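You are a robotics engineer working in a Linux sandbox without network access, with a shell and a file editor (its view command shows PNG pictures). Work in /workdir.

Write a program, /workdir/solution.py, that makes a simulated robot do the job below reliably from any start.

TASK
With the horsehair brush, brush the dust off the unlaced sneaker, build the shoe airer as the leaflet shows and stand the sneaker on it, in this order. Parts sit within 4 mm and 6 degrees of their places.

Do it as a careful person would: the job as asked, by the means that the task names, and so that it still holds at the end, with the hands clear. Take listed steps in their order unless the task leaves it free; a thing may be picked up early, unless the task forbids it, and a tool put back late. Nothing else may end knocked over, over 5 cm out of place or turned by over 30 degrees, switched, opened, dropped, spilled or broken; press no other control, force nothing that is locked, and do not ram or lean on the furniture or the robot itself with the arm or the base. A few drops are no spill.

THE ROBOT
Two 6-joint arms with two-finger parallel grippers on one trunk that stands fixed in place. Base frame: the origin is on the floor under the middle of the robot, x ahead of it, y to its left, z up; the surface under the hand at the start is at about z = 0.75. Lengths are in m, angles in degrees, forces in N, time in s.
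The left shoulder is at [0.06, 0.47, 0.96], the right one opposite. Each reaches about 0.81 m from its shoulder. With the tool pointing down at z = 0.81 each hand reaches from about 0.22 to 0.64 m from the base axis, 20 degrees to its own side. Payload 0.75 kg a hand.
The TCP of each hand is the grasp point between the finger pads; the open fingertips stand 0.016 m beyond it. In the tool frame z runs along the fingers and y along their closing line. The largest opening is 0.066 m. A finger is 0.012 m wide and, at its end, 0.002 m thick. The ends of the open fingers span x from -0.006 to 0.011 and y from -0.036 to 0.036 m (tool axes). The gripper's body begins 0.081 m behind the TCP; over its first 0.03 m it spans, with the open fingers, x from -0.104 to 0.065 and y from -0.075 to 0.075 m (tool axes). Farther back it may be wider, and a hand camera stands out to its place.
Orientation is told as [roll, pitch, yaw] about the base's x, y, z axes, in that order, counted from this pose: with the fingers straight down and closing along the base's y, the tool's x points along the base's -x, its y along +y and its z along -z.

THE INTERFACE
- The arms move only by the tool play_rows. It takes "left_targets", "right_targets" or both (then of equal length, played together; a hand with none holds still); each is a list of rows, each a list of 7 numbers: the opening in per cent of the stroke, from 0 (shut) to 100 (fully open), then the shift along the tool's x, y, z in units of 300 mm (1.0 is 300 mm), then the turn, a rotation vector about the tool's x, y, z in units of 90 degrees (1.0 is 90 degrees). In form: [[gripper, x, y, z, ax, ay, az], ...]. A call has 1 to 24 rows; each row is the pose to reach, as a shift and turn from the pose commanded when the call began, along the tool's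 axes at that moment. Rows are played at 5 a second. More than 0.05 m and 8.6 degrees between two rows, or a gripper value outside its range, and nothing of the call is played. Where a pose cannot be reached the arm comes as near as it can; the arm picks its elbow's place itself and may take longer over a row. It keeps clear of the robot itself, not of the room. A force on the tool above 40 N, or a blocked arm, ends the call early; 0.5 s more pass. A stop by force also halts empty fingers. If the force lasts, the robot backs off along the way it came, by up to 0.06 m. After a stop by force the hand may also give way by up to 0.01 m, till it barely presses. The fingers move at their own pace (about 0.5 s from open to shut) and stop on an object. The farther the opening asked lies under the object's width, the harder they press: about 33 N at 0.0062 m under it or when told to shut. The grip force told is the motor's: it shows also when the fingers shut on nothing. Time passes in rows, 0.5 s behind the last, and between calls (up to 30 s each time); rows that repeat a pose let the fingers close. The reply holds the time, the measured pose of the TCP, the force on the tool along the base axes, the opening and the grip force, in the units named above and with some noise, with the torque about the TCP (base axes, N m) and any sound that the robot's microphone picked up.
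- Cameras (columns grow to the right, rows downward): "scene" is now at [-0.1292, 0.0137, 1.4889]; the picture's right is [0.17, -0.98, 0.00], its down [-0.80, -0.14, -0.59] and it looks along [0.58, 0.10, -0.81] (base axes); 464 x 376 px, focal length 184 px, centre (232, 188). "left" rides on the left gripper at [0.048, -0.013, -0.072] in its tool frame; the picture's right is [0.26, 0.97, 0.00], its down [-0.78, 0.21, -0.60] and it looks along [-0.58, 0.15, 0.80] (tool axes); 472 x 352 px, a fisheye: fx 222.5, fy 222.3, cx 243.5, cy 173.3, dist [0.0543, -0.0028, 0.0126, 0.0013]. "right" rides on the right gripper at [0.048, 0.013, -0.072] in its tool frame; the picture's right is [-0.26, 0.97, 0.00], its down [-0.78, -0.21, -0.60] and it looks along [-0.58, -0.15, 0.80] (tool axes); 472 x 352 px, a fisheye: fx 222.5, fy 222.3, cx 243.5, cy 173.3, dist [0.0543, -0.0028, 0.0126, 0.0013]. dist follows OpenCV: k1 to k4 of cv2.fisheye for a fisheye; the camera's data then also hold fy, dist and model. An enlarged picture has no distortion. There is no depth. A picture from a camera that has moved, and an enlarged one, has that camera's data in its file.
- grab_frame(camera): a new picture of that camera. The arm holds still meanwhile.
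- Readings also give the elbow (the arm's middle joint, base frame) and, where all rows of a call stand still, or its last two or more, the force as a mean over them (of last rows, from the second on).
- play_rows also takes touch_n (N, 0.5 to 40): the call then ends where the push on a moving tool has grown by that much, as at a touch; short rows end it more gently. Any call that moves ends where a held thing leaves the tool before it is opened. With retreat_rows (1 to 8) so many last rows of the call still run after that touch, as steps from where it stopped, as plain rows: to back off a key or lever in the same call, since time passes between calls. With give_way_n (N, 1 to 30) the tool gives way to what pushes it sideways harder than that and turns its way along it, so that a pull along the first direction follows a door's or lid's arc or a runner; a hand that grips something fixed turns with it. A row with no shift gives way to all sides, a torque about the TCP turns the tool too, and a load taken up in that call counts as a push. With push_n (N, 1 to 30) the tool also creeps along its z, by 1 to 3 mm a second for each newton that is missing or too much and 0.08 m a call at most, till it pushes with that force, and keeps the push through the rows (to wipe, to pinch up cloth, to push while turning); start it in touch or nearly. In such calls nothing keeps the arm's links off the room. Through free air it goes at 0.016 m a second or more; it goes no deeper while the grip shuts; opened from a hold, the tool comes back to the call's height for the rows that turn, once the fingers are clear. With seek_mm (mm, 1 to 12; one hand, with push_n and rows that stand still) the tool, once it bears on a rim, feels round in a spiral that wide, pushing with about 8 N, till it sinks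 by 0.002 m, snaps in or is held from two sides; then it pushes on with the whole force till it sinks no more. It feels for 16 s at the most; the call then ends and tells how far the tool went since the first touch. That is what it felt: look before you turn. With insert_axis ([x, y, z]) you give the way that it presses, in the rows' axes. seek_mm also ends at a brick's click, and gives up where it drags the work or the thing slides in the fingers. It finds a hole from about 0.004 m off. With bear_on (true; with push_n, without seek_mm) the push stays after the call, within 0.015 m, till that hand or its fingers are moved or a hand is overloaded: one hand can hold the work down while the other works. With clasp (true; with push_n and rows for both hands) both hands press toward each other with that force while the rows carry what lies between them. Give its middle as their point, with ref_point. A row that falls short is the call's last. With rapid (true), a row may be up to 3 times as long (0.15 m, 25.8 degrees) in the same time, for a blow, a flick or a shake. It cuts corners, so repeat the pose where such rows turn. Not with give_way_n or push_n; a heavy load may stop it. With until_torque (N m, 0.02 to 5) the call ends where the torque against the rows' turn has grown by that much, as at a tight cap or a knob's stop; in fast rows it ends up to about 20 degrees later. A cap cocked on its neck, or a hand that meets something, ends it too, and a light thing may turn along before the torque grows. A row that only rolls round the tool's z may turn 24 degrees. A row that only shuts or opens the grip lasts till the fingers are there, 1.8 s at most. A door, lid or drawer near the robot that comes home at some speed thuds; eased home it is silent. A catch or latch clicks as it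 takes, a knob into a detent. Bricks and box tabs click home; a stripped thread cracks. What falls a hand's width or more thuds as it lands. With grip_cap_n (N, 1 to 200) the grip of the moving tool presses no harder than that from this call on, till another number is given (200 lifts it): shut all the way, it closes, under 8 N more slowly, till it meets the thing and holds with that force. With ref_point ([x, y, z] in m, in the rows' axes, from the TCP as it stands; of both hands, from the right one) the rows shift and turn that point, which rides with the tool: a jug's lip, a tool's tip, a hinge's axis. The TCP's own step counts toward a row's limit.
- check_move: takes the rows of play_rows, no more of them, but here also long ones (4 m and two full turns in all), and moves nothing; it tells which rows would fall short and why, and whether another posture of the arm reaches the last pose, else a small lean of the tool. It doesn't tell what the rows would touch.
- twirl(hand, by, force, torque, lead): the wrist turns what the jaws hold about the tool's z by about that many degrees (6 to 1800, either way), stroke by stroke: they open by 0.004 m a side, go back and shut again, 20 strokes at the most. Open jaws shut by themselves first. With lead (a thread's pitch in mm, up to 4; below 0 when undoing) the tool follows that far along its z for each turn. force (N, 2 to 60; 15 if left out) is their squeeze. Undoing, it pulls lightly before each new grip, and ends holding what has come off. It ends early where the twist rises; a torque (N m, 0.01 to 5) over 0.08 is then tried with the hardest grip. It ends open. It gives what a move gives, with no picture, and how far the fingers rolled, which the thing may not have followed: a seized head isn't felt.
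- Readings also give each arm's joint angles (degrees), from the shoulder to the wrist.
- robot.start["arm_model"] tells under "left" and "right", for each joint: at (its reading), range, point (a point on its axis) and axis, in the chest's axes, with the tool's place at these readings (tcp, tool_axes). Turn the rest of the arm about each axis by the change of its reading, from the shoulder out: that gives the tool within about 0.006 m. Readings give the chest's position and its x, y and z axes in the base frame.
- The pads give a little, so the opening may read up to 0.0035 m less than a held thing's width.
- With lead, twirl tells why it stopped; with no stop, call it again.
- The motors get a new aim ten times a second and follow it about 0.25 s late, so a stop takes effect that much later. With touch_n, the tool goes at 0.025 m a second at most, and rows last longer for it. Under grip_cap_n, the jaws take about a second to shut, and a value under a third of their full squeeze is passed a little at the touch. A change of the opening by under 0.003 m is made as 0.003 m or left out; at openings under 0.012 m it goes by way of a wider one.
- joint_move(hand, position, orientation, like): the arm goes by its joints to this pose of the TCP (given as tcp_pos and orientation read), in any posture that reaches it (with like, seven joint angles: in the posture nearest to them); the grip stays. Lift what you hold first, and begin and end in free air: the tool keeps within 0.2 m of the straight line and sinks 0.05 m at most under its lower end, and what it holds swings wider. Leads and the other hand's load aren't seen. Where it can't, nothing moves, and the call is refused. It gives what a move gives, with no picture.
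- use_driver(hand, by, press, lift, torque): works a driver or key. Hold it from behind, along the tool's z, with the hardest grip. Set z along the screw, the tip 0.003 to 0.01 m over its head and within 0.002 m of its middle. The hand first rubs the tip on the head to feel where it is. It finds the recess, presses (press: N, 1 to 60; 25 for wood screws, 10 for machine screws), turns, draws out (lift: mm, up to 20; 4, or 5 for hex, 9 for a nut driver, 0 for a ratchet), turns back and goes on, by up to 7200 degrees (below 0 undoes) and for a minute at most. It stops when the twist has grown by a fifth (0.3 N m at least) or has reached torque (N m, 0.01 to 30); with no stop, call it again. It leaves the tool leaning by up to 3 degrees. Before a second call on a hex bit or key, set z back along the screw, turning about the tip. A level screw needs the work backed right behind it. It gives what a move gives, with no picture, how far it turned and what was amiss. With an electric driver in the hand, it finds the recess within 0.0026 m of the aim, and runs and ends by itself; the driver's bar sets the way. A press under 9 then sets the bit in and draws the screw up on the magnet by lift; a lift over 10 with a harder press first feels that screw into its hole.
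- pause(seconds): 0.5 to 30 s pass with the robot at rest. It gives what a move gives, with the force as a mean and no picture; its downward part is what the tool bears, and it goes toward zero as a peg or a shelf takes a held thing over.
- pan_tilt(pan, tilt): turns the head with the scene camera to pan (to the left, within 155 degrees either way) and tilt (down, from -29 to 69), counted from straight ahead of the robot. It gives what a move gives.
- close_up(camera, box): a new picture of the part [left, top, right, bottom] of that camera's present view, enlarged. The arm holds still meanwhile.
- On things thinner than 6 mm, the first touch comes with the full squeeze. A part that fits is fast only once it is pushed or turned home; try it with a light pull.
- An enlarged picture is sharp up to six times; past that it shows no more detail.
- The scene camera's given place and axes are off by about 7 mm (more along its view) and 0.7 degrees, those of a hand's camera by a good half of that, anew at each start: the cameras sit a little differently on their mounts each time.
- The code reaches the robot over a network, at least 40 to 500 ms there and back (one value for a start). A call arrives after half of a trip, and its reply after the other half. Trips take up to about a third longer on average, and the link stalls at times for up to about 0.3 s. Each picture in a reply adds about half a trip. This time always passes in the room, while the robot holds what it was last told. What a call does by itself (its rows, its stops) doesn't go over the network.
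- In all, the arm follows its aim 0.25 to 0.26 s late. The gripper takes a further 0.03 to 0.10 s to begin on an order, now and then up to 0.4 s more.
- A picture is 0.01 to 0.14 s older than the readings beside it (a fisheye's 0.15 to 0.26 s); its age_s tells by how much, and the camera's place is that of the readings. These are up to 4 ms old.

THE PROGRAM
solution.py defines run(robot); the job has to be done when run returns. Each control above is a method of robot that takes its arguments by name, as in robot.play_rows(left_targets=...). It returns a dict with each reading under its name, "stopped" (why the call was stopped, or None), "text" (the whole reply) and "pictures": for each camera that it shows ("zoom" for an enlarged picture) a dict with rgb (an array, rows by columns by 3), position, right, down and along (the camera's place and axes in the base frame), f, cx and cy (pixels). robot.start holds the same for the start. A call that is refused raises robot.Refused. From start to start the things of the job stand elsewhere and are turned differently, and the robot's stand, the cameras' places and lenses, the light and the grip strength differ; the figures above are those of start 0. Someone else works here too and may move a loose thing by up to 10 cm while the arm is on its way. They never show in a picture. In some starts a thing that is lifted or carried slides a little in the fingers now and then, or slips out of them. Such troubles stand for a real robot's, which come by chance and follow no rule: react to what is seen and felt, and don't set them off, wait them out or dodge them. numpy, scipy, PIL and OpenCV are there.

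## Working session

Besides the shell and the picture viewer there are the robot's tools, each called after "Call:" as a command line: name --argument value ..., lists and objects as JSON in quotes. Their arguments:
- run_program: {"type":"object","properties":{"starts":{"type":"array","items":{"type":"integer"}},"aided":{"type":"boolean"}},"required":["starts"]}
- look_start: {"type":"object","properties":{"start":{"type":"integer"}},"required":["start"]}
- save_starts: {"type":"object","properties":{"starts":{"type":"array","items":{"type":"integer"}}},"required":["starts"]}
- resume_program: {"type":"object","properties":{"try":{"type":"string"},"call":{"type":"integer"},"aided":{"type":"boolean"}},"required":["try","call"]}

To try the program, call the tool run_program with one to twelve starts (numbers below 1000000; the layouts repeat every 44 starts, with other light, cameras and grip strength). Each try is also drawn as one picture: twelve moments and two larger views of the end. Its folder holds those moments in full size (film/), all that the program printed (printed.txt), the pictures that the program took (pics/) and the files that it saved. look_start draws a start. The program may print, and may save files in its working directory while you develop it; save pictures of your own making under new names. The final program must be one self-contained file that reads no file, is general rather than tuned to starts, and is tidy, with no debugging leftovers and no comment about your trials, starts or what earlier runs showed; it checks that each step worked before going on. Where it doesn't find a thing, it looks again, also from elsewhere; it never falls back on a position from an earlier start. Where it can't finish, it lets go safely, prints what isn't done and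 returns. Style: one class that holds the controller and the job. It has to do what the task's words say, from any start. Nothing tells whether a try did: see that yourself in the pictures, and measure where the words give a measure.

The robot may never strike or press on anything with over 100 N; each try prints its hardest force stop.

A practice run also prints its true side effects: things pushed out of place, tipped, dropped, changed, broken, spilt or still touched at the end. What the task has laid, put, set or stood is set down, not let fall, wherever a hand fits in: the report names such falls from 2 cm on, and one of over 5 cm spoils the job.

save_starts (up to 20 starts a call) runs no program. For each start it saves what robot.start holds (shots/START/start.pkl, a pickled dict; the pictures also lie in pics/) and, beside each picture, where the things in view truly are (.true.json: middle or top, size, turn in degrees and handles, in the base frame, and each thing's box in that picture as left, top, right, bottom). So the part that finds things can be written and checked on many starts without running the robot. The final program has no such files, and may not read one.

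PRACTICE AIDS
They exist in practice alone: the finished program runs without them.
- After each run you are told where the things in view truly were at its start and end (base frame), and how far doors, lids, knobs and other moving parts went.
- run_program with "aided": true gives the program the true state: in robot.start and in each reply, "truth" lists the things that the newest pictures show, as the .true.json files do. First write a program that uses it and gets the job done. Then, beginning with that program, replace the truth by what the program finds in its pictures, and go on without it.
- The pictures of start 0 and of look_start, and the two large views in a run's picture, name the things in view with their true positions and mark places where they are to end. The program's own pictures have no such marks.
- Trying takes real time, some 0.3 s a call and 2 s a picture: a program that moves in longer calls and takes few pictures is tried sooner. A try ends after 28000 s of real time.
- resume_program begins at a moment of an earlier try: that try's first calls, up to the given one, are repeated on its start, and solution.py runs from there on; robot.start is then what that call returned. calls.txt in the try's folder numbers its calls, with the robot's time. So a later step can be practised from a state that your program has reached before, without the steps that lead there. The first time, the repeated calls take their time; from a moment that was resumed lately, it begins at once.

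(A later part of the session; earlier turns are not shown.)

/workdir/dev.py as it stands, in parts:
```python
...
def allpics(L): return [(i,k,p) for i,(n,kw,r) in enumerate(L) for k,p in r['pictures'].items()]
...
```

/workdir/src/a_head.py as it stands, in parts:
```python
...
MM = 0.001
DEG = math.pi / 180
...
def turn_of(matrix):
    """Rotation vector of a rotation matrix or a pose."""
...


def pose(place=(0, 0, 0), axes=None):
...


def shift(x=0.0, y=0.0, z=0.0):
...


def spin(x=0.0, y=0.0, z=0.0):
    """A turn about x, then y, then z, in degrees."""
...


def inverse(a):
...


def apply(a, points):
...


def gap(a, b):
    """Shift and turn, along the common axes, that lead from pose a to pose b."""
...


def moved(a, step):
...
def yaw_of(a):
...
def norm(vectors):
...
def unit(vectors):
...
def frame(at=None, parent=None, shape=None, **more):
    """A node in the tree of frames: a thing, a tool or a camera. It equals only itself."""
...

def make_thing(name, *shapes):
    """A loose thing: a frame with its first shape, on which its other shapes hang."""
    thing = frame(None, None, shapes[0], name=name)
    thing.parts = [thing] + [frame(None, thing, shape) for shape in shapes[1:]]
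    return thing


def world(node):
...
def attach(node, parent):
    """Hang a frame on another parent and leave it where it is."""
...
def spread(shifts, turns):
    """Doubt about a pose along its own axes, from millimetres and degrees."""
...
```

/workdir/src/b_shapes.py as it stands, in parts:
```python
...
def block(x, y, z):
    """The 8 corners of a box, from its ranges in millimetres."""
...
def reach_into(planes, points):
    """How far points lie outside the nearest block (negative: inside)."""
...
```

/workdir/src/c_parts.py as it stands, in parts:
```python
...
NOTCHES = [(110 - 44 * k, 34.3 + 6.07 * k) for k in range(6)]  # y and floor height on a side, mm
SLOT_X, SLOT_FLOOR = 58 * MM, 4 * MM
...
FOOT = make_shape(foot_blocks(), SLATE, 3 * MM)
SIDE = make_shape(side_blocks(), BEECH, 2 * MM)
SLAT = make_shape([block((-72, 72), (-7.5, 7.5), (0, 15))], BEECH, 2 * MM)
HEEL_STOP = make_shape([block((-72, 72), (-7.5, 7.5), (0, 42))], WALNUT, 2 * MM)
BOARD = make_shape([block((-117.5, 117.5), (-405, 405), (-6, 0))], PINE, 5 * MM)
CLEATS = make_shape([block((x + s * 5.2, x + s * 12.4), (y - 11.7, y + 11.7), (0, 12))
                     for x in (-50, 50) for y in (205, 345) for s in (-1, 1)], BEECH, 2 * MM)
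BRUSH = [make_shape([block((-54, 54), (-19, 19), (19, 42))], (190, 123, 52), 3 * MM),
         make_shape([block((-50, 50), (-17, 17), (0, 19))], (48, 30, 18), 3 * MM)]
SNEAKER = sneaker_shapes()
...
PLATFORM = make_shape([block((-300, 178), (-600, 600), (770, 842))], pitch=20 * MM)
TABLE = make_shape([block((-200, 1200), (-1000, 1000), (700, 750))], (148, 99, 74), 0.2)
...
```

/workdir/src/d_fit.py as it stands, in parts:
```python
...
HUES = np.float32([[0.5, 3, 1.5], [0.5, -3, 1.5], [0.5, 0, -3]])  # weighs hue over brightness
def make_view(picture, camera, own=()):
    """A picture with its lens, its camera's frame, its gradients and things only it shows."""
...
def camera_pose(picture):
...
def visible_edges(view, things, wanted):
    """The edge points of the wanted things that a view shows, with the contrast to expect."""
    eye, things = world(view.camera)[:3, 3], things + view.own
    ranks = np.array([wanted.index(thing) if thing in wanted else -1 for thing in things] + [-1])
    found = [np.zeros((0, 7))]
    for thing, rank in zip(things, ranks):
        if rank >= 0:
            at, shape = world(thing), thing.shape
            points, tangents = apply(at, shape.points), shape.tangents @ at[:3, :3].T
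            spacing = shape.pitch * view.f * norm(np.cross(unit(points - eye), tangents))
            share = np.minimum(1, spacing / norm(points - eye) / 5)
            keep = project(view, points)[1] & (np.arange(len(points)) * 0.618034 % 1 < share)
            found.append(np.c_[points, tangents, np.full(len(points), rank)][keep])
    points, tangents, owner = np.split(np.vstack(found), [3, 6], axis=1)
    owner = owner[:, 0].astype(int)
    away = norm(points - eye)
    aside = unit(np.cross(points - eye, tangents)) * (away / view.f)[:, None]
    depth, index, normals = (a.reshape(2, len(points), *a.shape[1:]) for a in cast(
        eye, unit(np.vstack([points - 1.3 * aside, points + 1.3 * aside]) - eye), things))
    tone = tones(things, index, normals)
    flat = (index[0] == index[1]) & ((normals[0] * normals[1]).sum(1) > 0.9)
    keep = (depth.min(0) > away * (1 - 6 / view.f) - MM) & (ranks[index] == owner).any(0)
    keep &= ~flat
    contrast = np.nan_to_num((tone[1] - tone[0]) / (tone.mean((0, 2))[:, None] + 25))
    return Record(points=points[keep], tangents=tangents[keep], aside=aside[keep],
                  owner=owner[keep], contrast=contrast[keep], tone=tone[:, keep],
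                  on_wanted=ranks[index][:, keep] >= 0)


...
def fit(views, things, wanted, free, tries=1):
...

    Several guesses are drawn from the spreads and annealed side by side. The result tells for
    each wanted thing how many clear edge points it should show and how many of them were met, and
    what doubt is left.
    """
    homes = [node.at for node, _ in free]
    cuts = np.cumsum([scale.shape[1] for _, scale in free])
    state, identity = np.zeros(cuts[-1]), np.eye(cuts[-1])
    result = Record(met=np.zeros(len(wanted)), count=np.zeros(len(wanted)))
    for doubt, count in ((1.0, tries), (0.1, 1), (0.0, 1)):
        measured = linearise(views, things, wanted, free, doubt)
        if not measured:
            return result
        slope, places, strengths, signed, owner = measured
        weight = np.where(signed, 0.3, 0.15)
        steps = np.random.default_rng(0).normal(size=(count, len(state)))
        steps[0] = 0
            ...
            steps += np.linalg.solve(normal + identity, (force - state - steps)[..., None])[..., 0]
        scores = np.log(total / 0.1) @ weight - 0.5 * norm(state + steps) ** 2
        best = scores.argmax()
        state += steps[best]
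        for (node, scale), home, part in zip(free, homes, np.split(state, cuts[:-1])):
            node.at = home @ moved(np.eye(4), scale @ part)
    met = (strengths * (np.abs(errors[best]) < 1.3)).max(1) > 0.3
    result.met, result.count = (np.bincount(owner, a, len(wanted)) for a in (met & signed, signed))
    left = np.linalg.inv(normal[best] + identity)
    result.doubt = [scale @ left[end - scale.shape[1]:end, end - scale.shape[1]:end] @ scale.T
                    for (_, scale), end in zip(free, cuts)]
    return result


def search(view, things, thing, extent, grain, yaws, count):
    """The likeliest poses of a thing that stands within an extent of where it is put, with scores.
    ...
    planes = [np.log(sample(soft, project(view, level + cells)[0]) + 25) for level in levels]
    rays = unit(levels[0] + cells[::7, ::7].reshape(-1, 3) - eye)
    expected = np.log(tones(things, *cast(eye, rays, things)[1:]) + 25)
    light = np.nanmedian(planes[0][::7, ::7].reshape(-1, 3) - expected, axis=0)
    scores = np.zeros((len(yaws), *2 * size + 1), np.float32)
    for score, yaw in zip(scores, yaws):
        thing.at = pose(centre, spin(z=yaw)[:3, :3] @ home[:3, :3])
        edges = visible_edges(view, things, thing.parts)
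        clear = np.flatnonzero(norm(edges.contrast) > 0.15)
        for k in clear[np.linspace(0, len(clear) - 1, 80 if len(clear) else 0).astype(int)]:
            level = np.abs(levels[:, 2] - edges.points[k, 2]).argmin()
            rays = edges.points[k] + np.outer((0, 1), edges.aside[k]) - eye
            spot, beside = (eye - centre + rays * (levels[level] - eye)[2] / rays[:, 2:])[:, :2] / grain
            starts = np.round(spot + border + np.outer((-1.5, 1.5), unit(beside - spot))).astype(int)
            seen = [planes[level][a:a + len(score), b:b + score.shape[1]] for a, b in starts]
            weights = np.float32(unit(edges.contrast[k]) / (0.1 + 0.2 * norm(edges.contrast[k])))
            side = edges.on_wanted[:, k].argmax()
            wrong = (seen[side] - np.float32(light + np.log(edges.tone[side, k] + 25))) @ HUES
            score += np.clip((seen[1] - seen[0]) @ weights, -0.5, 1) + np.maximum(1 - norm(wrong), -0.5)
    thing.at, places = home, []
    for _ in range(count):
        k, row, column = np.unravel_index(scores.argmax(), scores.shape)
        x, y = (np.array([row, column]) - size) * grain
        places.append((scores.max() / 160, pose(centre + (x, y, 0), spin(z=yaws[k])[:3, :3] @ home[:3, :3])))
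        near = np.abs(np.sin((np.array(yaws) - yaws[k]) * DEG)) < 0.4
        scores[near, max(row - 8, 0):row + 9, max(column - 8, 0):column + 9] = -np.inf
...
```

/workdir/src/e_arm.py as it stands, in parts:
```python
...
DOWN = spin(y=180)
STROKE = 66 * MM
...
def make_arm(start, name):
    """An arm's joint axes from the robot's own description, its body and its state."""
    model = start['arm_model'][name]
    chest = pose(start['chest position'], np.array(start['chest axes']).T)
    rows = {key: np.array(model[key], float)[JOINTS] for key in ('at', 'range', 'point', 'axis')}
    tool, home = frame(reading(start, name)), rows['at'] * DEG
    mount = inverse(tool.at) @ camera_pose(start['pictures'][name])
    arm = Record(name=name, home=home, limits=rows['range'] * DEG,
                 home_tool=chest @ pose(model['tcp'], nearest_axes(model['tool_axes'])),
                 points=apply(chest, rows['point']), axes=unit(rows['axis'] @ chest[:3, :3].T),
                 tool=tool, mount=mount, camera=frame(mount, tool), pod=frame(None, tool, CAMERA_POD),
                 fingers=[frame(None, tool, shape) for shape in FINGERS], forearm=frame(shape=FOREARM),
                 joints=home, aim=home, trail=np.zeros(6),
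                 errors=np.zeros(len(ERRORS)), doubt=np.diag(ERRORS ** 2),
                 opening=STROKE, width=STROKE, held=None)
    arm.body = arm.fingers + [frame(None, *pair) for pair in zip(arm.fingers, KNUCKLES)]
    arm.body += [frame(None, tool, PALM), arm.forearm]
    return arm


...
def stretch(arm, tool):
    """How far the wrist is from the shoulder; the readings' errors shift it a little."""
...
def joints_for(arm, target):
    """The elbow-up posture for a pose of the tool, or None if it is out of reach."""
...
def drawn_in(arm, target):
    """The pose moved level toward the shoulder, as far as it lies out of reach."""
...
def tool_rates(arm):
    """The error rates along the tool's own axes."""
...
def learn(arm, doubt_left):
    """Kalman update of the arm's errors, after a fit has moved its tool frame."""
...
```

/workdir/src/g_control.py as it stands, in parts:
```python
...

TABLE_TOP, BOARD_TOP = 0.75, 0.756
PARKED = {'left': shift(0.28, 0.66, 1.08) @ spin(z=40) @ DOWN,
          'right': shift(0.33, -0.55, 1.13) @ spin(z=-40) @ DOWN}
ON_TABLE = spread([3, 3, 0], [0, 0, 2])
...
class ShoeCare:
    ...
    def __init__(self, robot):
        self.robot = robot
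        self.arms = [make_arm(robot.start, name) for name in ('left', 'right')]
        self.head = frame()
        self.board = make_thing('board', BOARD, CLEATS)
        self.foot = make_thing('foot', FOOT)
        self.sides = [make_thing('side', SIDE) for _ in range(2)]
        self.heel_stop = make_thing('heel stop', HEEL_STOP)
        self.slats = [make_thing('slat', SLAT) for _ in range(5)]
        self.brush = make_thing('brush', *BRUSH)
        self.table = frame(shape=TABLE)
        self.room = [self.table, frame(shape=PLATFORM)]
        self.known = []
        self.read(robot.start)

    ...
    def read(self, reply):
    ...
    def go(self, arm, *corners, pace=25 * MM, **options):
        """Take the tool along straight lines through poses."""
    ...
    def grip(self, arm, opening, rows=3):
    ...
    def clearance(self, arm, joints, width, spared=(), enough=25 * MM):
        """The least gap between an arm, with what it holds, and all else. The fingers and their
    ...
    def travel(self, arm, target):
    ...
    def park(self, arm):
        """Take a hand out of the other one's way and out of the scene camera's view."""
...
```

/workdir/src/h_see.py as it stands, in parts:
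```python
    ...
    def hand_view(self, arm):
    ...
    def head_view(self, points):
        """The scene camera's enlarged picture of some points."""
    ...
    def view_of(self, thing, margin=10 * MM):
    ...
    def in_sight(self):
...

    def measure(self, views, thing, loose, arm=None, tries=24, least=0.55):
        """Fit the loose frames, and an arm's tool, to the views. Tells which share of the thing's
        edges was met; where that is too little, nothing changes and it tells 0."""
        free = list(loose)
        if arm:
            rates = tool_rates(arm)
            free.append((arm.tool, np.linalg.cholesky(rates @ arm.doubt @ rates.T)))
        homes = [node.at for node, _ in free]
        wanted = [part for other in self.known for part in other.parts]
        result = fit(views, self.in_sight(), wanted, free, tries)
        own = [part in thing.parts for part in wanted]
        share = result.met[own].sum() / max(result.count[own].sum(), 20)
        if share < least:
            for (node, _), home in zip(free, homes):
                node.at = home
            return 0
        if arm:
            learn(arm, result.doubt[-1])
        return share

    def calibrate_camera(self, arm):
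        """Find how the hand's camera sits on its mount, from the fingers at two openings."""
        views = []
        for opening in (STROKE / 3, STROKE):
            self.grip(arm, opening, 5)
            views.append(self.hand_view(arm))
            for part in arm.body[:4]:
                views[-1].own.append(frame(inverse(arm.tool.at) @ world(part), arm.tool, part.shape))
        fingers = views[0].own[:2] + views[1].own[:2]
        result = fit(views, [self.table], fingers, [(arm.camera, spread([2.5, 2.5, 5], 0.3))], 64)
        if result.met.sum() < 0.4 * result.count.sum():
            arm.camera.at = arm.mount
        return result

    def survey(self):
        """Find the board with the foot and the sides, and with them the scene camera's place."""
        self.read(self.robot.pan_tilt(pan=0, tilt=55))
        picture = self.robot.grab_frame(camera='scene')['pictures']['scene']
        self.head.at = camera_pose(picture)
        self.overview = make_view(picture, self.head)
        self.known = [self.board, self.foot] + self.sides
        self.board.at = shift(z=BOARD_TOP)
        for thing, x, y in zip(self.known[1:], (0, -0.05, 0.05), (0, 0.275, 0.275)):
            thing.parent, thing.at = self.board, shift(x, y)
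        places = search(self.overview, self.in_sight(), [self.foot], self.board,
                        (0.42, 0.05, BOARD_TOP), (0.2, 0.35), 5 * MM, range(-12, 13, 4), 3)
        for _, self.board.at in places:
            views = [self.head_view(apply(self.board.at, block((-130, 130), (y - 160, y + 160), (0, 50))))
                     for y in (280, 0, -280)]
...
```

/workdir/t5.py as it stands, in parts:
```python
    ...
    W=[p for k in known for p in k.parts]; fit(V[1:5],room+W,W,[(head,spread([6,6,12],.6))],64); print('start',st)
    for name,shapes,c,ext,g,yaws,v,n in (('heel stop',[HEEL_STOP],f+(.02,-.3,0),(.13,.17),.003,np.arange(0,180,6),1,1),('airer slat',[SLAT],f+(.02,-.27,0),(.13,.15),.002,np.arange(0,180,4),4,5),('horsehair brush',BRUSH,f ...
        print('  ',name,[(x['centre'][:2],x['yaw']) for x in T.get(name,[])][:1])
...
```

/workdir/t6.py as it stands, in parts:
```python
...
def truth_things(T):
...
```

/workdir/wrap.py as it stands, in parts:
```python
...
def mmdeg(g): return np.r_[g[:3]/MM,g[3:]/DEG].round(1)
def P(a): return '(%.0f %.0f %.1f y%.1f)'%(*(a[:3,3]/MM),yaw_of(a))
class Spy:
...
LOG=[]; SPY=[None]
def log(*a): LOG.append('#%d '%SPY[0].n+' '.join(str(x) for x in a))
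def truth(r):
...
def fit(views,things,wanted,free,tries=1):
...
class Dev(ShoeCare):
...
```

View /workdir/tmp/a.png

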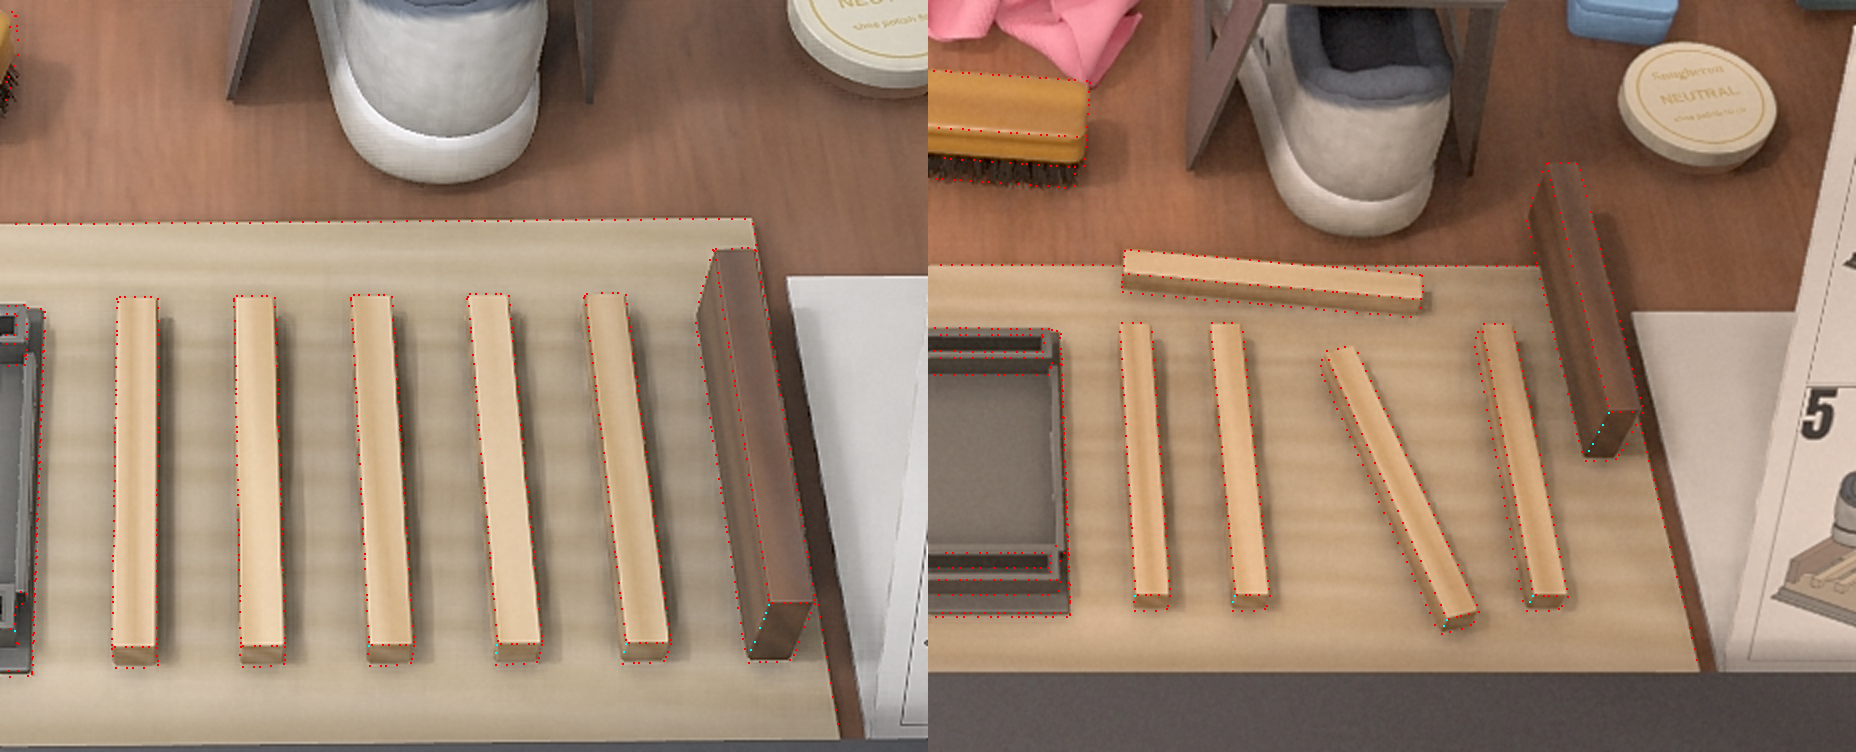

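```bash
cd /workdir; sed -i "s/(.13,.17),.003,np.arange(0,180,6),1,1)/(.13,.17),.0025,np.arange(0,180,5),4,1)/; s/for name,shapes,c,ext,g,yaws,v,n in (\(.*\)):$/for name,shapes,c,ext,g,yaws,v,n in (\1)[:1]:/" t5.py; ./py t5.py
```

```text
start 0
   heel stop [([0.392, -0.296], -89.0)]
      [(0.56, 0.63, [393, -296], 1), (0.3, 0.54, [458, -328], 0), (0.38, 0.54, [369, -295], 3), (0.36, 0.54, [419, -296], 1)] 1.9
start 4
   heel stop [([0.315, -0.3], -90.0)]
      [(0.66, 0.79, [315, -301], 0), (0.36, 0.63, [293, -301], 0), (0.42, 0.61, [337, -301], 0), (0.36, 0.56, [360, -301], 0)] 2.1
start 8
   heel stop [([0.315, -0.35], -90.0)]
      [(0.94, 0.83, [315, -350], 0), (0.74, 0.64, [294, -350], 0), (0.67, 0.63, [336, -350], 0), (0.74, 0.57, [271, -350], 0)] 2.0
start 12
   heel stop [([0.315, -0.2], -90.0)]
      [(0.37, 0.55, [315, -210], 180), (0.07, 0.46, [412, -220], 166), (0.11, 0.46, [339, -207], 169), (0.52, 0.46, [301, -153], 0)] 2.2
start 17
   heel stop [([0.415, -0.3], -90.0)]
      [(0.58, 0.75, [415, -301], 0), (0.37, 0.57, [388, -301], 1), (0.27, 0.54, [439, -301], 0), (0.37, 0.51, [361, -301], 1)] 1.9
```

```bash
cd /workdir; python3 - <<'E'
s=open('src/d_fit.py').read()
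s=s.replace('''    keep = (depth.min(0) > away * (1 - 6 / view.f) - MM) & (ranks[index] == owner).any(0)
    keep &= ~flat
    contrast = np.nan_to_num((tone[1] - tone[0]) / (tone.mean((0, 2))[:, None] + 25))
''','''    side, rows = (ranks[index[1]] == owner).astype(int), np.arange(len(points))
    keep = (depth.min(0) > away * (1 - 6 / view.f) - MM) & (ranks[index[side, rows]] == owner) & ~flat
    contrast = (tone[1] - tone[0]) / (tone.mean((0, 2))[:, None] + 25)
    # A shadow can turn a somewhat brighter ground into a darker one: there only the hue counts.
    ratio, grey = tone[side, rows].sum(1) / tone[1 - side, rows].sum(1), unit(tone.sum(0))
    shaded = (index[0] != index[1]) & (normals[1 - side, rows, 2] > 0.98) & (abs(ratio - 0.75) < 0.25)
    contrast = np.nan_to_num(contrast - grey * (shaded * (contrast * grey).sum(1))[:, None])
''')
s=s.replace('''tone=tone[:, keep],
                  on_wanted=ranks[index][:, keep] >= 0)''','''side=side[keep],
                  tone=tone[side, rows][keep])''')
s=s.replace('''        clear = np.flatnonzero(norm(edges.contrast) > 0.15)
        for k in clear[np.linspace(0, len(clear) - 1, 80 if len(clear) else 0).astype(int)]:
''','''        for k in np.linspace(0, len(edges.side) - 1, 80 if len(edges.side) else 0).astype(int):
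''')
s=s.replace('''unit(edges.contrast[k]) / (0.1 + 0.2 * norm(edges.contrast[k])))
            side = edges.on_wanted[:, k].argmax()
            wrong = (seen[side] - np.float32(light + np.log(edges.tone[side, k] + 25))) @ HUES''','''edges.contrast[k] / (0.04 + 0.3 * norm(edges.contrast[k]) ** 2))
            wrong = (seen[edges.side[k]] - np.float32(light + np.log(edges.tone[k] + 25))) @ HUES''')
open('src/d_fit.py','w').write(s)
E
sed -i 's/)\[:1\]:$/):/; s/r\[:4\]/r[:3]/' t5.py; ./py t5.py | cut -c1-130
```

```text
start 0
   heel stop [([0.392, -0.296], -89.0)]
      [(0.83, 0.61, [393, -296], 1), (0.35, 0.53, [389, -319], 160), (0.51, 0.52, [418, -296], 0)] 2.2
   airer slat [([0.315, -0.257], -90.0)]
      [(0.98, 0.68, [315, -257], 0)] 3.4
   horsehair brush [([0.508, -0.012], -95.0)]
      [(1.0, 0.66, [509, -12], 86), (0.58, 0.44, [511, 15], 87), (0.65, 0.44, [545, 12], 167)] 1.2
   unlaced sneaker [([0.512, 0.236], -89.0)]
      [(0.68, 0.51, [513, 235], -88), (0.31, 0.36, [550, 243], -66), (0.39, 0.32, [529, 289], 73)] 1.9
start 4
   heel stop [([0.315, -0.3], -90.0)]
      [(0.98, 0.74, [315, -300], 0), (0.65, 0.59, [337, -300], 0), (0.61, 0.56, [294, -300], 0)] 2.0
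   airer slat [([0.315, -0.257], -90.0)]
      [(0.95, 0.64, [315, -257], 0)] 2.9
   horsehair brush [([0.496, -0.023], -79.0)]
      [(0.96, 0.77, [497, -22], 102), (0.64, 0.52, [492, 4], 102), (0.68, 0.5, [502, -47], 103)] 1.1
   unlaced sneaker [([0.571, 0.218], 58.0)]
      [(0.76, 0.58, [575, 221], 58), (0.3, 0.34, [589, 205], 30), (0.3, 0.31, [555, 227], 77)] 1.9
start 8
   heel stop [([0.315, -0.35], -90.0)]
      [(0.95, 0.77, [315, -350], 0), (0.66, 0.61, [336, -351], 0), (0.64, 0.58, [294, -350], 0)] 2.2
   airer slat [([0.315, -0.307], -90.0)]
      [(0.94, 0.66, [315, -307], 0), (0.75, 0.6, [349, -307], 0)] 2.9
   horsehair brush [([0.496, -0.069], -103.0)]
      [(1.0, 0.76, [497, -69], 78), (0.65, 0.52, [492, -94], 79), (0.6, 0.48, [503, -41], 79)] 1.2
   unlaced sneaker [([0.579, 0.115], 0.0)]
      [(0.72, 0.55, [583, 115], -1), (0.33, 0.29, [574, 155], 25), (0.33, 0.27, [528, 113], 9)] 2.2
start 12
   heel stop [([0.315, -0.2], -90.0)]
      [(0.27, 0.49, [311, -198], -1), (0.14, 0.45, [390, -210], 0), (0.06, 0.44, [424, -205], 5)] 2.1
   airer slat [([0.315, -0.157], -90.0)]
      [(0.94, 0.81, [315, -157], 0), (0.73, 0.69, [295, -157], 0)] 3.4
   horsehair brush [([0.505, 0.12], -106.0)]
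      [(0.95, 0.71, [506, 121], 73), (0.67, 0.5, [500, 97], 78), (0.61, 0.42, [514, 149], 73)] 1.3
   unlaced sneaker [([0.533, 0.345], 97.0)]
      [(0.73, 0.49, [535, 349], 97), (0.35, 0.32, [566, 364], 74), (0.18, 0.29, [587, 331], 45)] 1.9
start 17
   heel stop [([0.415, -0.3], -90.0)]
      [(0.9, 0.71, [415, -300], 0), (0.58, 0.56, [389, -300], 0), (0.58, 0.56, [437, -300], 0)] 1.8
   airer slat [([0.415, -0.257], -90.0)]
      [(0.96, 0.63, [415, -257], 0)] 2.5
   horsehair brush [([0.587, -0.017], -86.0)]
      [(0.98, 0.73, [588, -17], 95), (0.76, 0.46, [589, -43], 96), (0.6, 0.44, [619, 11], 175)] 0.9
   unlaced sneaker [([0.651, 0.27], 89.0)]
      [(0.75, 0.6, [654, 273], 90), (0.35, 0.37, [679, 268], 65), (0.4, 0.35, [627, 267], 110)] 1.7
```

```bash
cd /workdir; cat > tmp/v3.py <<'E'
from t6 import *
L=log(f'006_start12'); P=[p for i,k,p in allpics(L)]; T=truth(L[0][2]); head=frame(camera_pose(P[3])); V=[make_view(p,head) for p in P[3:]]
K=truth_things(T); W=[p for k in K for p in k.parts]; room=[frame(shape=TABLE),frame(shape=PLATFORM)]; fit(V[1:5],room+W,W,[(head,spread([6,6,12],.6))],64)
h=K[0]; home=h.at
for d,sp,tr in (((0,0),1,1),((0,0),3,12),((-4,2),3,12),((-6,2),3,12),((-6,2),6,32),((0,-8),6,32)):
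    h.at=home@shift(*np.array(d)*MM); r=fit([V[4]],room+W,[h],[(h,spread([sp,sp,0],[0,0,2]))],tr); print(d,r.met,r.count,mmdeg(gap(home,h.at)))
h.at=home; v=V[4]; print(v.rgb[215,360:410:2].astype(int).T)
h.at=shift(.335,-.115,.756); print([(round(float(s),2),(a[:2,3]*1000).round(),round(yaw_of(a))) for s,a in search(v,room+W,h,(.13,.17),.0025,np.arange(0,180,5),4)])
E
./py tmp/v3.py
```

```text
(0, 0) [82.] [96.] [ 0.25 -0.39  0.    0.    0.   -0.2 ]
(0, 0) [82.] [96.] [ 0.28 -0.4   0.    0.    0.   -0.2 ]
(-4, 2) [82.] [96.] [ 0.23 -0.39  0.    0.    0.   -0.2 ]
(-6, 2) [82.] [96.] [ 0.21 -0.39  0.    0.    0.   -0.2 ]
(-6, 2) [82.] [96.] [ 0.26 -0.39  0.    0.    0.   -0.2 ]
(0, -8) [82.] [96.] [ 0.28 -0.4   0.    0.    0.   -0.2 ]
[[ 74  86  90  84  86  98 110  96  93  86  80  82  81  84  88  91  66  30  35  33  35  34  34  52 133]
 [ 58  65  68  64  63  71  82  66  65  60  57  58  58  61  64  65  48  21  25  23  24  24  24  47 129]
 [ 44  49  52  49  48  54  67  51  51  47  46  48  47  50  52  52  39  14  20  17  19  18  19  45 124]]
[(0.51, array([ 310., -195.]), 0), (0.48, array([ 363., -208.]), 0), (0.47, array([ 302., -155.]), 0), (0.47, array([ 340., -208.]), 0)]
```

```bash
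cd /workdir; python3 - <<'E'
s=open('src/a_head.py').read()
s=s.replace('''def make_thing(name, *shapes):
    """A loose thing: a frame with its first shape, on which its other shapes hang."""
    thing = frame(None, None, shapes[0], name=name)''','''def make_thing(name, *shapes, **more):
    """A loose thing: a frame with its first shape, on which its other shapes hang."""
    thing = frame(None, None, shapes[0], name=name, **more)''')
open('src/a_head.py','w').write(s)
s=open('src/b_shapes.py').read()
s+='''def overlap(a, b):
    """Whether the core of one thing lies in another."""
    core = 0.7 * a.shape.points + 0.3 * a.shape.corners.mean(0)
    return reach_into(b.shape.planes, apply(inverse(world(b)) @ world(a), core[::3])).min() < 0


def misplaced(thing, goal):
    """How far a thing's corners are from where they should be, along each of the goal's axes."""
    corners = thing.shape.corners
    return np.abs(apply(inverse(goal) @ world(thing), corners) - corners).max(0)


'''
open('src/b_shapes.py','w').write(s)
s=open('src/d_fit.py').read()
s=s.replace('''    left = np.linalg.inv(normal''','''    rates = slope[:, :2].T ** 2 * signed
    spare = 2 * rates.max()
    result.support = ((rates @ met + spare) / (rates.sum(1) + spare + 1e-9)).min()
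    left = np.linalg.inv(normal''')
s=s.replace("count=np.zeros(len(wanted)))","count=np.zeros(len(wanted)), support=0)")
open('src/d_fit.py','w').write(s)
s=open('src/e_arm.py').read()
s=s.replace("opening=STROKE, width=STROKE, held=None)","opening=STROKE, width=STROKE, held=None, hold=frame(None, tool))")
open('src/e_arm.py','w').write(s)

s=open('src/g_control.py').read()
s=s.replace('''        self.board = make_thing('board', BOARD, CLEATS)
        self.foot = make_thing('foot', FOOT)
        self.sides = [make_thing('side', SIDE) for _ in range(2)]
        self.heel_stop = make_thing('heel stop', HEEL_STOP)
        self.slats = [make_thing('slat', SLAT) for _ in range(5)]
        self.brush = make_thing('brush', *BRUSH)
''','''        self.board = make_thing('board', BOARD, CLEATS, **FIXTURE_KIND)
        self.foot = make_thing('foot', FOOT, **FIXTURE_KIND)
        self.sides = [make_thing('side', SIDE, **SIDE_KIND) for _ in range(2)]
        self.heel_stop = make_thing('heel stop', HEEL_STOP, **HEEL_STOP_KIND)
        self.slats = [make_thing('slat', SLAT, **SLAT_KIND) for _ in range(5)]
        self.brush = make_thing('brush', *BRUSH, **BRUSH_KIND)
        self.sneaker = make_thing('sneaker', *SNEAKER, **SNEAKER_KIND)
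''')
s=s.replace("TABLE_TOP, BOARD_TOP = 0.75, 0.756\n","")
open('src/g_control.py','w').write(s)

s=open('src/h_see.py').read()
a=s.index('    def measure('); b=s.index('    def calibrate_camera')
s=s[:a]+'''    def measure(self, views, thing, loose, arm=None, tries=24, least=0.6):
        """Fit the loose frames, and an arm's tool, to the views. Tells how well the thing's edges
        were met, from 0 to 1; where that is too little, nothing changes and it tells 0."""
        free = list(loose)
        if arm:
            rates = tool_rates(arm)
            free.append((arm.tool, np.linalg.cholesky(rates @ arm.doubt @ rates.T)))
        homes = [node.at for node, _ in free]
        wanted = [part for other in self.known for part in other.parts]
        result = fit(views, self.in_sight(), wanted, free, tries)
        own = [part in thing.parts for part in wanted]
        share = min(result.met[own].sum() / max(result.count[own].sum(), 20), result.support + 0.2)
        if share < least * thing.sharpness:
            for (node, _), home in zip(free, homes):
                node.at = home
            return 0
        if arm:
            learn(arm, result.doubt[-1])
        return share / thing.sharpness

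'''+s[b:]
s=s.replace('''        places = search(self.overview, self.in_sight(), [self.foot], self.board,
                        (0.42, 0.05, BOARD_TOP), (0.2, 0.35), 5 * MM, range(-12, 13, 4), 3)
        for _, self.board.at in places:
''','''        for _, self.board.at in places:
''')
s=s.replace('''        self.known = [self.board, self.foot] + self.sides
        self.board.at = shift(z=BOARD_TOP)
''','''        self.foot.at = shift(0.42, 0.05, BOARD_TOP)
        places = search(self.overview, [frame(shape=TABLE), frame(self.foot.at, None, BOARD), self.foot],
                        self.foot, (0.2, 0.35), 5 * MM, range(-12, 13, 4), 3)
        self.known = [self.board, self.foot] + self.sides
''')
s+='''
    def spot(self, view, group, centre, extent):
        """Search a view for like things that are not known; those found become known."""
        first = group[0]
        first.parent, first.at = None, shift(*centre[:2], first.ground)
        things, places = self.in_sight() + first.parts, []
        for score, first.at in search(view, things, first, extent, first.grain, first.yaws,
                                      3 + 2 * len(group)):
            if not any(overlap(first, other) for other in self.known):
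                for scale, tries in ((2, 32), (1, 1)):
                    result = fit([view], things, first.parts, [(first, scale * ON_TABLE)], tries)
                share = result.met.sum() / max(result.count.sum(), 20) / first.sharpness
                if share > 0.8 and result.support > 0.5:
                    places.append((share + score, first.at))
        missing = list(group)
        for _, at in sorted(places, key=lambda place: -place[0]):
            if missing:
                missing[0].parent, missing[0].at = None, at
                if not any(overlap(missing[0], other) for other in self.known):
                    self.known.append(missing.pop(0))
        return missing

    def find(self, group, centre, extent):
        """Find like things round a centre; failing that, round the places next to it."""
        self.known = [thing for thing in self.known if thing not in group]
        reach = np.array(extent) + np.abs(group[0].shape.corners).max()
        for step in ((0, 0), (0, 1), (0, -1), (1, 0), (-1, 0), (1, 1), (1, -1), (-1, 1), (-1, -1)):
            middle = np.r_[centre[:2] + 1.5 * np.array(step) * extent, TABLE_TOP]
            view = self.head_view(middle + block((-1, 1), (-1, 1), (0, 1)) / MM * (*reach, 0.03))
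            group = self.spot(view, group, middle, extent)
            if not group:
                return
        raise RuntimeError('the %s was not found' % group[0].name)

    def find_all(self):
        board = world(self.board)
        self.find(self.slats, apply(board, (0.01, -0.26, 0)), (0.1, 0.13))
        self.find([self.heel_stop], apply(board, (0.01, -0.32, 0)), (0.1, 0.1))
        self.find([self.brush], apply(board, (0.2, -0.1, 0)), (0.1, 0.12))
        self.find([self.sneaker], apply(board, (0.25, 0.15, 0)), (0.12, 0.16))

    def refresh(self, thing):
        """Measure a thing with the scene camera, and search for it if it has been moved."""
        if not self.measure([self.view_of(thing)], thing, [(thing, ON_TABLE)], least=0.75):
            self.find([thing], world(thing)[:3, 3], (0.12, 0.12))

'''
open('src/h_see.py','w').write(s)
E
cat > src/f_kinds.py <<'E'
# ---------------------------------------------------------------- how the things are found and held

TABLE_TOP, BOARD_TOP = 0.75, 0.756
FINGERTIP = shift(4.2 * MM, 0, 17.9 * MM)


def grasps_along(site, offsets, tilts):
    """Tool poses, each with a cost, that close across a site's x axis with the fingertips at it."""
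    return [(abs(offset) / 40 + (tilt / 25) ** 2,
             site @ shift(offset * MM, 0, 5 * MM * math.sin(abs(tilt) * DEG)) @ spin(y=tilt)
             @ spin(z=flip) @ DOWN @ inverse(FINGERTIP))
            for offset, tilt, flip in itertools.product(offsets, tilts, (0, 180))]


# ground: the height it stands at; sharpness: the share of its edges that a good fit meets; grain
# and yaws: the steps of a search; width and gape: the fingers' opening on it and round it.
FIXTURE_KIND = dict(ground=BOARD_TOP, sharpness=0.9, grain=4 * MM, yaws=range(-45, 46, 5))
SIDE_KIND = dict(ground=BOARD_TOP, sharpness=0.85, grain=3 * MM, yaws=range(0, 360, 4),
                 width=8 * MM, gape=26 * MM, turns=[0],
                 grasps=grasps_along(shift(z=34 * MM) @ spin(z=90), (-15, 0), range(-30, 31, 10)))
SLAT_KIND = dict(ground=BOARD_TOP, sharpness=0.92, grain=2 * MM, yaws=range(0, 180, 4),
                 width=15 * MM, gape=27 * MM, turns=[0, 180],
                 grasps=grasps_along(shift(z=3.5 * MM), (-26, -13, 0, 13, 26), range(-40, 41, 10)))
HEEL_STOP_KIND = dict(SLAT_KIND, sharpness=0.85, gape=30 * MM,
                      grasps=grasps_along(shift(z=20 * MM), (-26, -13, 0, 13, 26), range(-40, 41, 10)))
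BRUSH_KIND = dict(ground=TABLE_TOP, sharpness=0.8, grain=3 * MM, yaws=range(0, 180, 8),
                  width=39 * MM, gape=58 * MM, turns=[0, 180],
                  grasps=grasps_along(shift(z=19 * MM), (-15, 0, 15), range(-40, 41, 10)))
SNEAKER_KIND = dict(ground=TABLE_TOP, sharpness=0.68, grain=4 * MM, yaws=range(0, 360, 8))


E
cat > src/i_handle.py <<'E'
    # ------------------------------------------------------------ planning

    def strain(self, arm, thing, at, grasp):
        """The cost of having a hand at a thing that stands at some pose; infinite if it can't."""
        tool = at @ grasp
        joints = joints_for(arm, tool)
        if joints is None or joints_for(arm, shift(z=0.03) @ tool) is None:
            return math.inf
        before, thing.at = thing.at, at if thing.parent is None else inverse(world(thing.parent)) @ at
        room = self.clearance(arm, joints, thing.gape, [self.table, self.board] + thing.parts, 15 * MM)
        thing.at = before
        if room < 2 * MM:
            return math.inf
        return 30 * MM / room + max(0, stretch(arm, tool) - 0.57) / 0.02 + abs(joints[5]) / 2

    def plan(self, thing, start, goal, arms):
        """The cheapest way for one hand to take a thing from a pose to a goal:
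        its cost, the arm, the grasp and the thing's turn in the goal."""
        best = (math.inf, None, None, None)
        for arm, (cost, grasp) in itertools.product(arms, sorted(thing.grasps, key=lambda g: g[0])):
            if cost + 4 < best[0]:
                cost += self.strain(arm, thing, start, grasp)
                for yaw in thing.turns:
                    if cost + 2 < best[0]:
                        total = cost + self.strain(arm, thing, goal @ spin(z=yaw), grasp)
                        total += norm(turn_of(goal @ spin(z=yaw) @ inverse(start))) / 3
                        best = min(best, (total, arm, grasp, spin(z=yaw)), key=lambda way: way[0])
        return best

    # ------------------------------------------------------------ handling

    def watch(self, arm, thing):
        """Measure a thing that a hand is about to take."""
        if not self.measure([self.hand_view(arm)], thing, [(thing, spread([2, 2, 1], [1, 1, 1.5]))], arm):
            raise RuntimeError('the %s is not where it was' % thing.name)

    def watch_load(self, arm):
        """Measure how a thing sits in the fingers, and where the hand and the airer are."""
        thing = arm.held
        self.check_load(arm)
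        views = [self.hand_view(arm), self.view_of(thing, 30 * MM)]
        loose = [(arm.hold, spread([3, 0.4, 2.5], [0.7, 3, 0.5])), (self.foot, spread([1, 1, 0], [0, 0, 0.4]))]
        if not self.measure(views, thing, loose, arm):
            raise RuntimeError('the %s has shifted in the fingers' % thing.name)

    def check_load(self, arm):
        if abs(arm.width - arm.held.width) > 5 * MM:
            raise RuntimeError('the %s is not in the fingers' % arm.held.name)

    def pick(self, arm, thing, grasp):
        depth = thing.shape.bounds[1, 2] - (grasp @ FINGERTIP)[2, 3]
        arm.opening = thing.gape
        self.travel(arm, drawn_in(arm, shift(z=depth + 0.03) @ world(thing) @ grasp))
        self.watch(arm, thing)
        self.go(arm, shift(z=depth + 0.008) @ world(thing) @ grasp, pace=10 * MM)
        self.watch(arm, thing)
        self.go(arm, world(thing) @ grasp, pace=5 * MM, touch_n=8)
        if norm(gap(arm.tool.at, world(thing) @ grasp)[:3]) > 6 * MM:
            raise RuntimeError('the fingers met something beside the %s' % thing.name)
        self.grip(arm, 0, 2)
        arm.held, thing.parent, thing.at, arm.hold.at = thing, arm.hold, inverse(grasp), np.eye(4)
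        self.check_load(arm)
        self.go(arm, drawn_in(arm, shift(z=0.03) @ arm.tool.at), pace=8 * MM)

    def put(self, arm, goal, mouth):
        """Lower the load onto a goal whose mouth is so high, and let go once it is down."""
        thing = arm.held

        def above(height):
            return shift(z=height) @ goal() @ inverse(arm.hold.at @ thing.at)

        self.travel(arm, drawn_in(arm, above(mouth + 0.025)))
        for _ in range(5):
            self.watch_load(arm)
            self.go(arm, above(mouth + 0.008), pace=8 * MM)
            self.watch_load(arm)
            log('  before', misplaced(thing, goal()) / MM, mmdeg(gap(goal(), world(thing))))
            self.go(arm, above(-2 * MM), pace=4 * MM, touch_n=8)
            self.watch_load(arm)
            log('  after', misplaced(thing, goal()) / MM, mmdeg(gap(goal(), world(thing))), arm.force)
            if misplaced(thing, goal())[2] < 4 * MM:
                return self.release(arm)
            self.go(arm, drawn_in(arm, shift(z=0.02) @ arm.tool.at), pace=8 * MM)
        raise RuntimeError('the %s does not go into its place' % thing.name)

    def release(self, arm):
        thing, arm.held = arm.held, None
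        attach(thing, None)
        self.grip(arm, thing.gape, 3)
        self.go(arm, drawn_in(arm, shift(z=0.045) @ arm.tool.at), pace=10 * MM)

    # ------------------------------------------------------------ the airer

    def slot(self, k):
        return world(self.foot) @ shift((2 * k - 1) * SLOT_X, 0, SLOT_FLOOR)

    def notch(self, k):
        """Where a bar lies in a pair of notches."""
        near, far = (apply(world(side), np.r_[0, NOTCHES[k]] * MM) for side in self.sides)
        return pose((near + far) / 2) @ spin(z=math.atan2(*(far - near)[1::-1]) / DEG)

E
cat > e6.py <<'E'
def start(s):
    L,R=s.arms
    for a in s.arms: s.calibrate_camera(a)
    s.go(R,drawn_in(R,shift(z=1.13-R.tool.at[2,3])@R.tool.at)); s.park(R); s.park(L); s.survey(); s.find_all()
    log([(k.name,P(world(k))) for k in s.known])
def experiment(s,T):
    start(s); L,R=s.arms
    for k in (1,0):
        t=s.sides[k]; s.refresh(t); c,arm,g,tn=s.plan(t,world(t),s.slot(k),s.arms); log('plan',c,arm.name,mmdeg(gap(DOWN,g)))
        s.pick(arm,t,g); s.put(arm,lambda:s.slot(k),.014); s.park(arm)
        t.parent=s.foot; t.at=inverse(world(s.foot))@s.slot(k); s.measure([s.view_of(s.foot)],t,[(t,spread([.5,1,2],[.5,2,.2])),(s.foot,ON_TABLE)])
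    for t,k in ((s.slats[0],5),(s.slats[1],4)):
        t=max([x for x in s.slats if x.parent is None],key=lambda x:x.at[1,3])
        s.refresh(t); c,arm,g,tn=s.plan(t,world(t),s.notch(k),s.arms); log('plan',c,arm.name,mmdeg(gap(DOWN,g)))
        s.pick(arm,t,g); s.put(arm,lambda:s.notch(k)@tn,.012); s.park(arm); attach(t,s.foot); s.measure([s.view_of(s.foot)],t,[(t,spread([2,1,2],[.5,1,.5])),(s.foot,ON_TABLE)]); log(mmdeg(gap(s.notch(k)@tn,world(t))))
E
./mk.sh e6.py
```

```text
1129 solution.py
```

Call:
run_program --starts '[4]' --aided true

```text
start 4: the program ran to its end; ended at 43 s after 27 calls; force stops 0; side effects: none; picture: runs/014_start4/film.png
truly, at the start (base frame, m): horsehair brush middle [0.496, -0.023, 0.771], turned -79.0 degrees; unlaced sneaker middle [0.571, 0.218, 0.814], turned 58.0 degrees; notched airer side middle [0.265, 0.36, 0.794], turned -90.0 degrees; notched airer side middle [0.365, 0.36, 0.794], turned -90.0 degrees; heel stop middle [0.315, -0.3, 0.777], turned -90.0 degrees; airer slat middle [0.315, -0.257, 0.763], turned -90.0 degrees; airer slat middle [0.315, -0.214, 0.763], turned -90.0 degrees; airer slat middle [0.315, -0.171, 0.763], turned -90.0 degrees; airer slat middle [0.315, -0.128, 0.763], turned -90.0 degrees; airer slat middle [0.359, -0.089, 0.763], turned -83.0 degrees; airer foot middle [0.315, 0.085, 0.765], turned -90.0 degrees; airer parts board middle [0.315, 0.085, 0.759], turned -90.0 degrees; shoe stacker middle [0.591, -0.195, 0.824], turned -92.0 degrees; laced sneaker middle [0.582, -0.193, 0.805], turned 6.0 degrees; tin lid middle [0.53, -0.385, 0.767], turned -80.0 degrees; small spray bottle trigger middle [0.475, -0.515, 0.93], turned to -0.0 degrees (shut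 0.0, open 20.0)
truly, at the end (base frame, m): horsehair brush middle [0.496, -0.023, 0.771], turned -79.0 degrees; unlaced sneaker middle [0.571, 0.218, 0.814], turned 58.0 degrees; notched airer side middle [0.265, 0.36, 0.794], turned -90.0 degrees; notched airer side middle [0.365, 0.36, 0.794], turned -90.0 degrees; heel stop middle [0.315, -0.3, 0.777], turned -90.0 degrees; airer slat middle [0.315, -0.257, 0.763], turned -90.0 degrees; airer slat middle [0.315, -0.214, 0.763], turned -90.0 degrees; airer slat middle [0.315, -0.171, 0.763], turned -90.0 degrees; airer slat middle [0.315, -0.128, 0.763], turned -90.0 degrees; airer slat middle [0.359, -0.089, 0.763], turned -83.0 degrees; small spray bottle trigger middle [0.475, -0.515, 0.93], turned to -0.0 degrees (shut 0.0, open 20.0); leaflet middle [0.31, -0.54, 0.883], turned -90.0 degrees; small spray bottle middle [0.505, -0.51, 0.862], turned 10.0 degrees; shoe dryer switch middle [0.599, -0.685, 0.845], turned to -8.0 degrees (shut -8.0, open 8.0); tin lid middle [0.53, -0.385, 0.767], turned -80.0 degrees; polish tin middle [0.53, -0.385, 0.759], turned -80.0 degrees
truly, parts that move: small spray bottle trigger turns from 0 (shut) to 20 (open) degrees: -0 at the start, -0 to -0 on the way, -0 at the end; shoe dryer switch turns from -8 (shut) to 8 (open) degrees: -8 at the start, -8 to -8 on the way, -8 at the end
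Traceback (most recent call last):
  File "solution.py", line 1111, in run
    try: experiment(s,truth(robot.start))
         ~~~~~~~~~~^^^^^^^^^^^^^^^^^^^^^^
  File "solution.py", line 1121, in experiment
    start(s); L,R=s.arms
    ~~~~~^^^
  File "solution.py", line 1118, in start
    s.go(R,drawn_in(R,shift(z=1.13-R.tool.at[2,3])@R.tool.at)); s.park(R); s.park(L); s.survey(); s.find_all()
                                                                                                  ~~~~~~~~~~^^
  File "solution.py", line 961, in find_all
    self.find([self.brush], apply(board, (0.2, -0.1, 0)), (0.1, 0.12))
    ~~~~~~~~~^^^^^^^^^^^^^^^^^^^^^^^^^^^^^^^^^^^^^^^^^^^^^^^^^^^^^^^^^
  File "solution.py", line 955, in find
    raise RuntimeError('the %s was not found' % group[0].name)
RuntimeError: the brush was not found
```

```bash
cd /workdir; cat > replay.py <<'E'
# replay.py run exp [snippet]: feed a run's logged replies to the present code
import sys,pickle,glob,os
run_,exp=sys.argv[1:3]
src=''.join(open(f).read() for f in sorted(glob.glob('/workdir/src/[a-y]_*.py')))+open('/workdir/wrap.py').read()+open('/workdir/'+exp).read()
open('/workdir/tmp/replayed.py','w').write(src); exec(compile(src,'/workdir/tmp/replayed.py','exec'))
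LG=pickle.load(open(f'/workdir/runs/{run_}/log.pkl','rb'))
class End(Exception): pass
class Fake:
    Refused=KeyError
    def __init__(s): s.start=LG[0][2]; s.i=0
    def __getattr__(s,name):
        def f(**kw):
            s.i+=1
            if s.i>=len(LG) or s.i>STOP or LG[s.i][0]!=name: raise End('log ends/diverges at %d: %s'%(s.i,name))
            return LG[s.i][2]
        return f
STOP=int(os.environ.get('STOP',1e9))
os.makedirs('/workdir/tmp/rp',exist_ok=True); os.chdir('/workdir/tmp/rp'); [os.remove(f) for f in glob.glob('*')]
if os.environ.get('PRE'): exec(os.environ['PRE'])
spy=SPY[0]=Spy(Fake()); s=Dev(spy)
try: experiment(s,truth(LG[0][2]))
except End as e: print(e)
except Exception: print(traceback.format_exc()[-900:])
print('\n'.join(LOG[-int(os.environ.get('N',30)):]))
if len(sys.argv)>3: exec(sys.argv[3])
E
STOP=19 PRE='
_f=fit
def fit(v,t,w,f,n=1):
    r=_f(v,t,w,f,n)
    if n==1: log(w[0].name,P(w[0].at),r.met,r.count,round(r.support,2)); cv2.imwrite("f%d.png"%len(LOG),draw(v[0],t,w))
    return r' ./py replay.py 014_start4 e6.py
```

```text
log ends/diverges at 20: close_up
#16 measure foot OK 1106/1136 all 1647/1747 (308 84 756.0 y0.1)   board[-2.  -0.6  0.   0.   0.   0.1] [-1.4  0.1  3.7  0.1  0.3 -0. ] 1.6s
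#17 slat (309 -171 756.0 y0.0) [56.] [57.] 0.91
#17 slat (352 -89 756.0 y7.0) [56.] [56.] 1.0
#17 slat (309 -257 756.0 y0.0) [54.] [57.] 0.85
#17 slat (308 -128 756.0 y0.0) [57.] [57.] 1.0
#17 slat (308 -214 756.0 y0.1) [55.] [57.] 0.87
#17 slat (331 -171 756.0 y0.1) [46.] [57.] 0.61
#17 slat (331 -257 756.0 y0.1) [44.] [56.] 0.54
#17 slat (372 -87 756.0 y7.1) [41.] [53.] 0.34
#17 slat (342 -171 756.0 y0.1) [43.] [56.] 0.62
#17 slat (317 -128 756.0 y0.2) [49.] [56.] 0.42
#17 slat (343 -257 756.0 y0.0) [40.] [54.] 0.62
#17 slat (330 -214 756.0 y0.1) [47.] [57.] 0.62
#17 slat (343 -128 756.0 y0.2) [43.] [56.] 0.61
#18 heel stop (309 -301 756.0 y-0.1) [72.] [74.] 0.96
#18 heel stop (331 -301 756.0 y-0.0) [47.] [71.] 0.3
#18 heel stop (288 -301 756.0 y0.2) [48.] [68.] 0.21
#18 heel stop (347 -301 756.0 y-0.1) [40.] [69.] 0.31
#18 heel stop (274 -301 756.0 y0.3) [43.] [62.] 0.25
#19 brush (487 -22 750.0 y100.8) [46. 23.] [101.  28.] 0.54
#19 brush (495 -59 750.0 y102.4) [22. 18.] [88. 26.] 0.19
#19 brush (483 2 750.0 y100.4) [28. 18.] [102.  28.] 0.26
#19 brush (487 -22 750.0 y100.5) [45. 22.] [101.  28.] 0.51
#19 brush (517 5 750.0 y175.7) [16.  8.] [79. 12.] 0.23
```

```bash
cd /workdir; ./py -c "
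import cv2
im=cv2.imread('tmp/rp/f20.png'); cv2.imwrite('tmp/a.png',cv2.resize(im[220:520,260:680],None,fx=2.5,fy=2.5,interpolation=cv2.INTER_CUBIC))"
```

```text
(no output)
```

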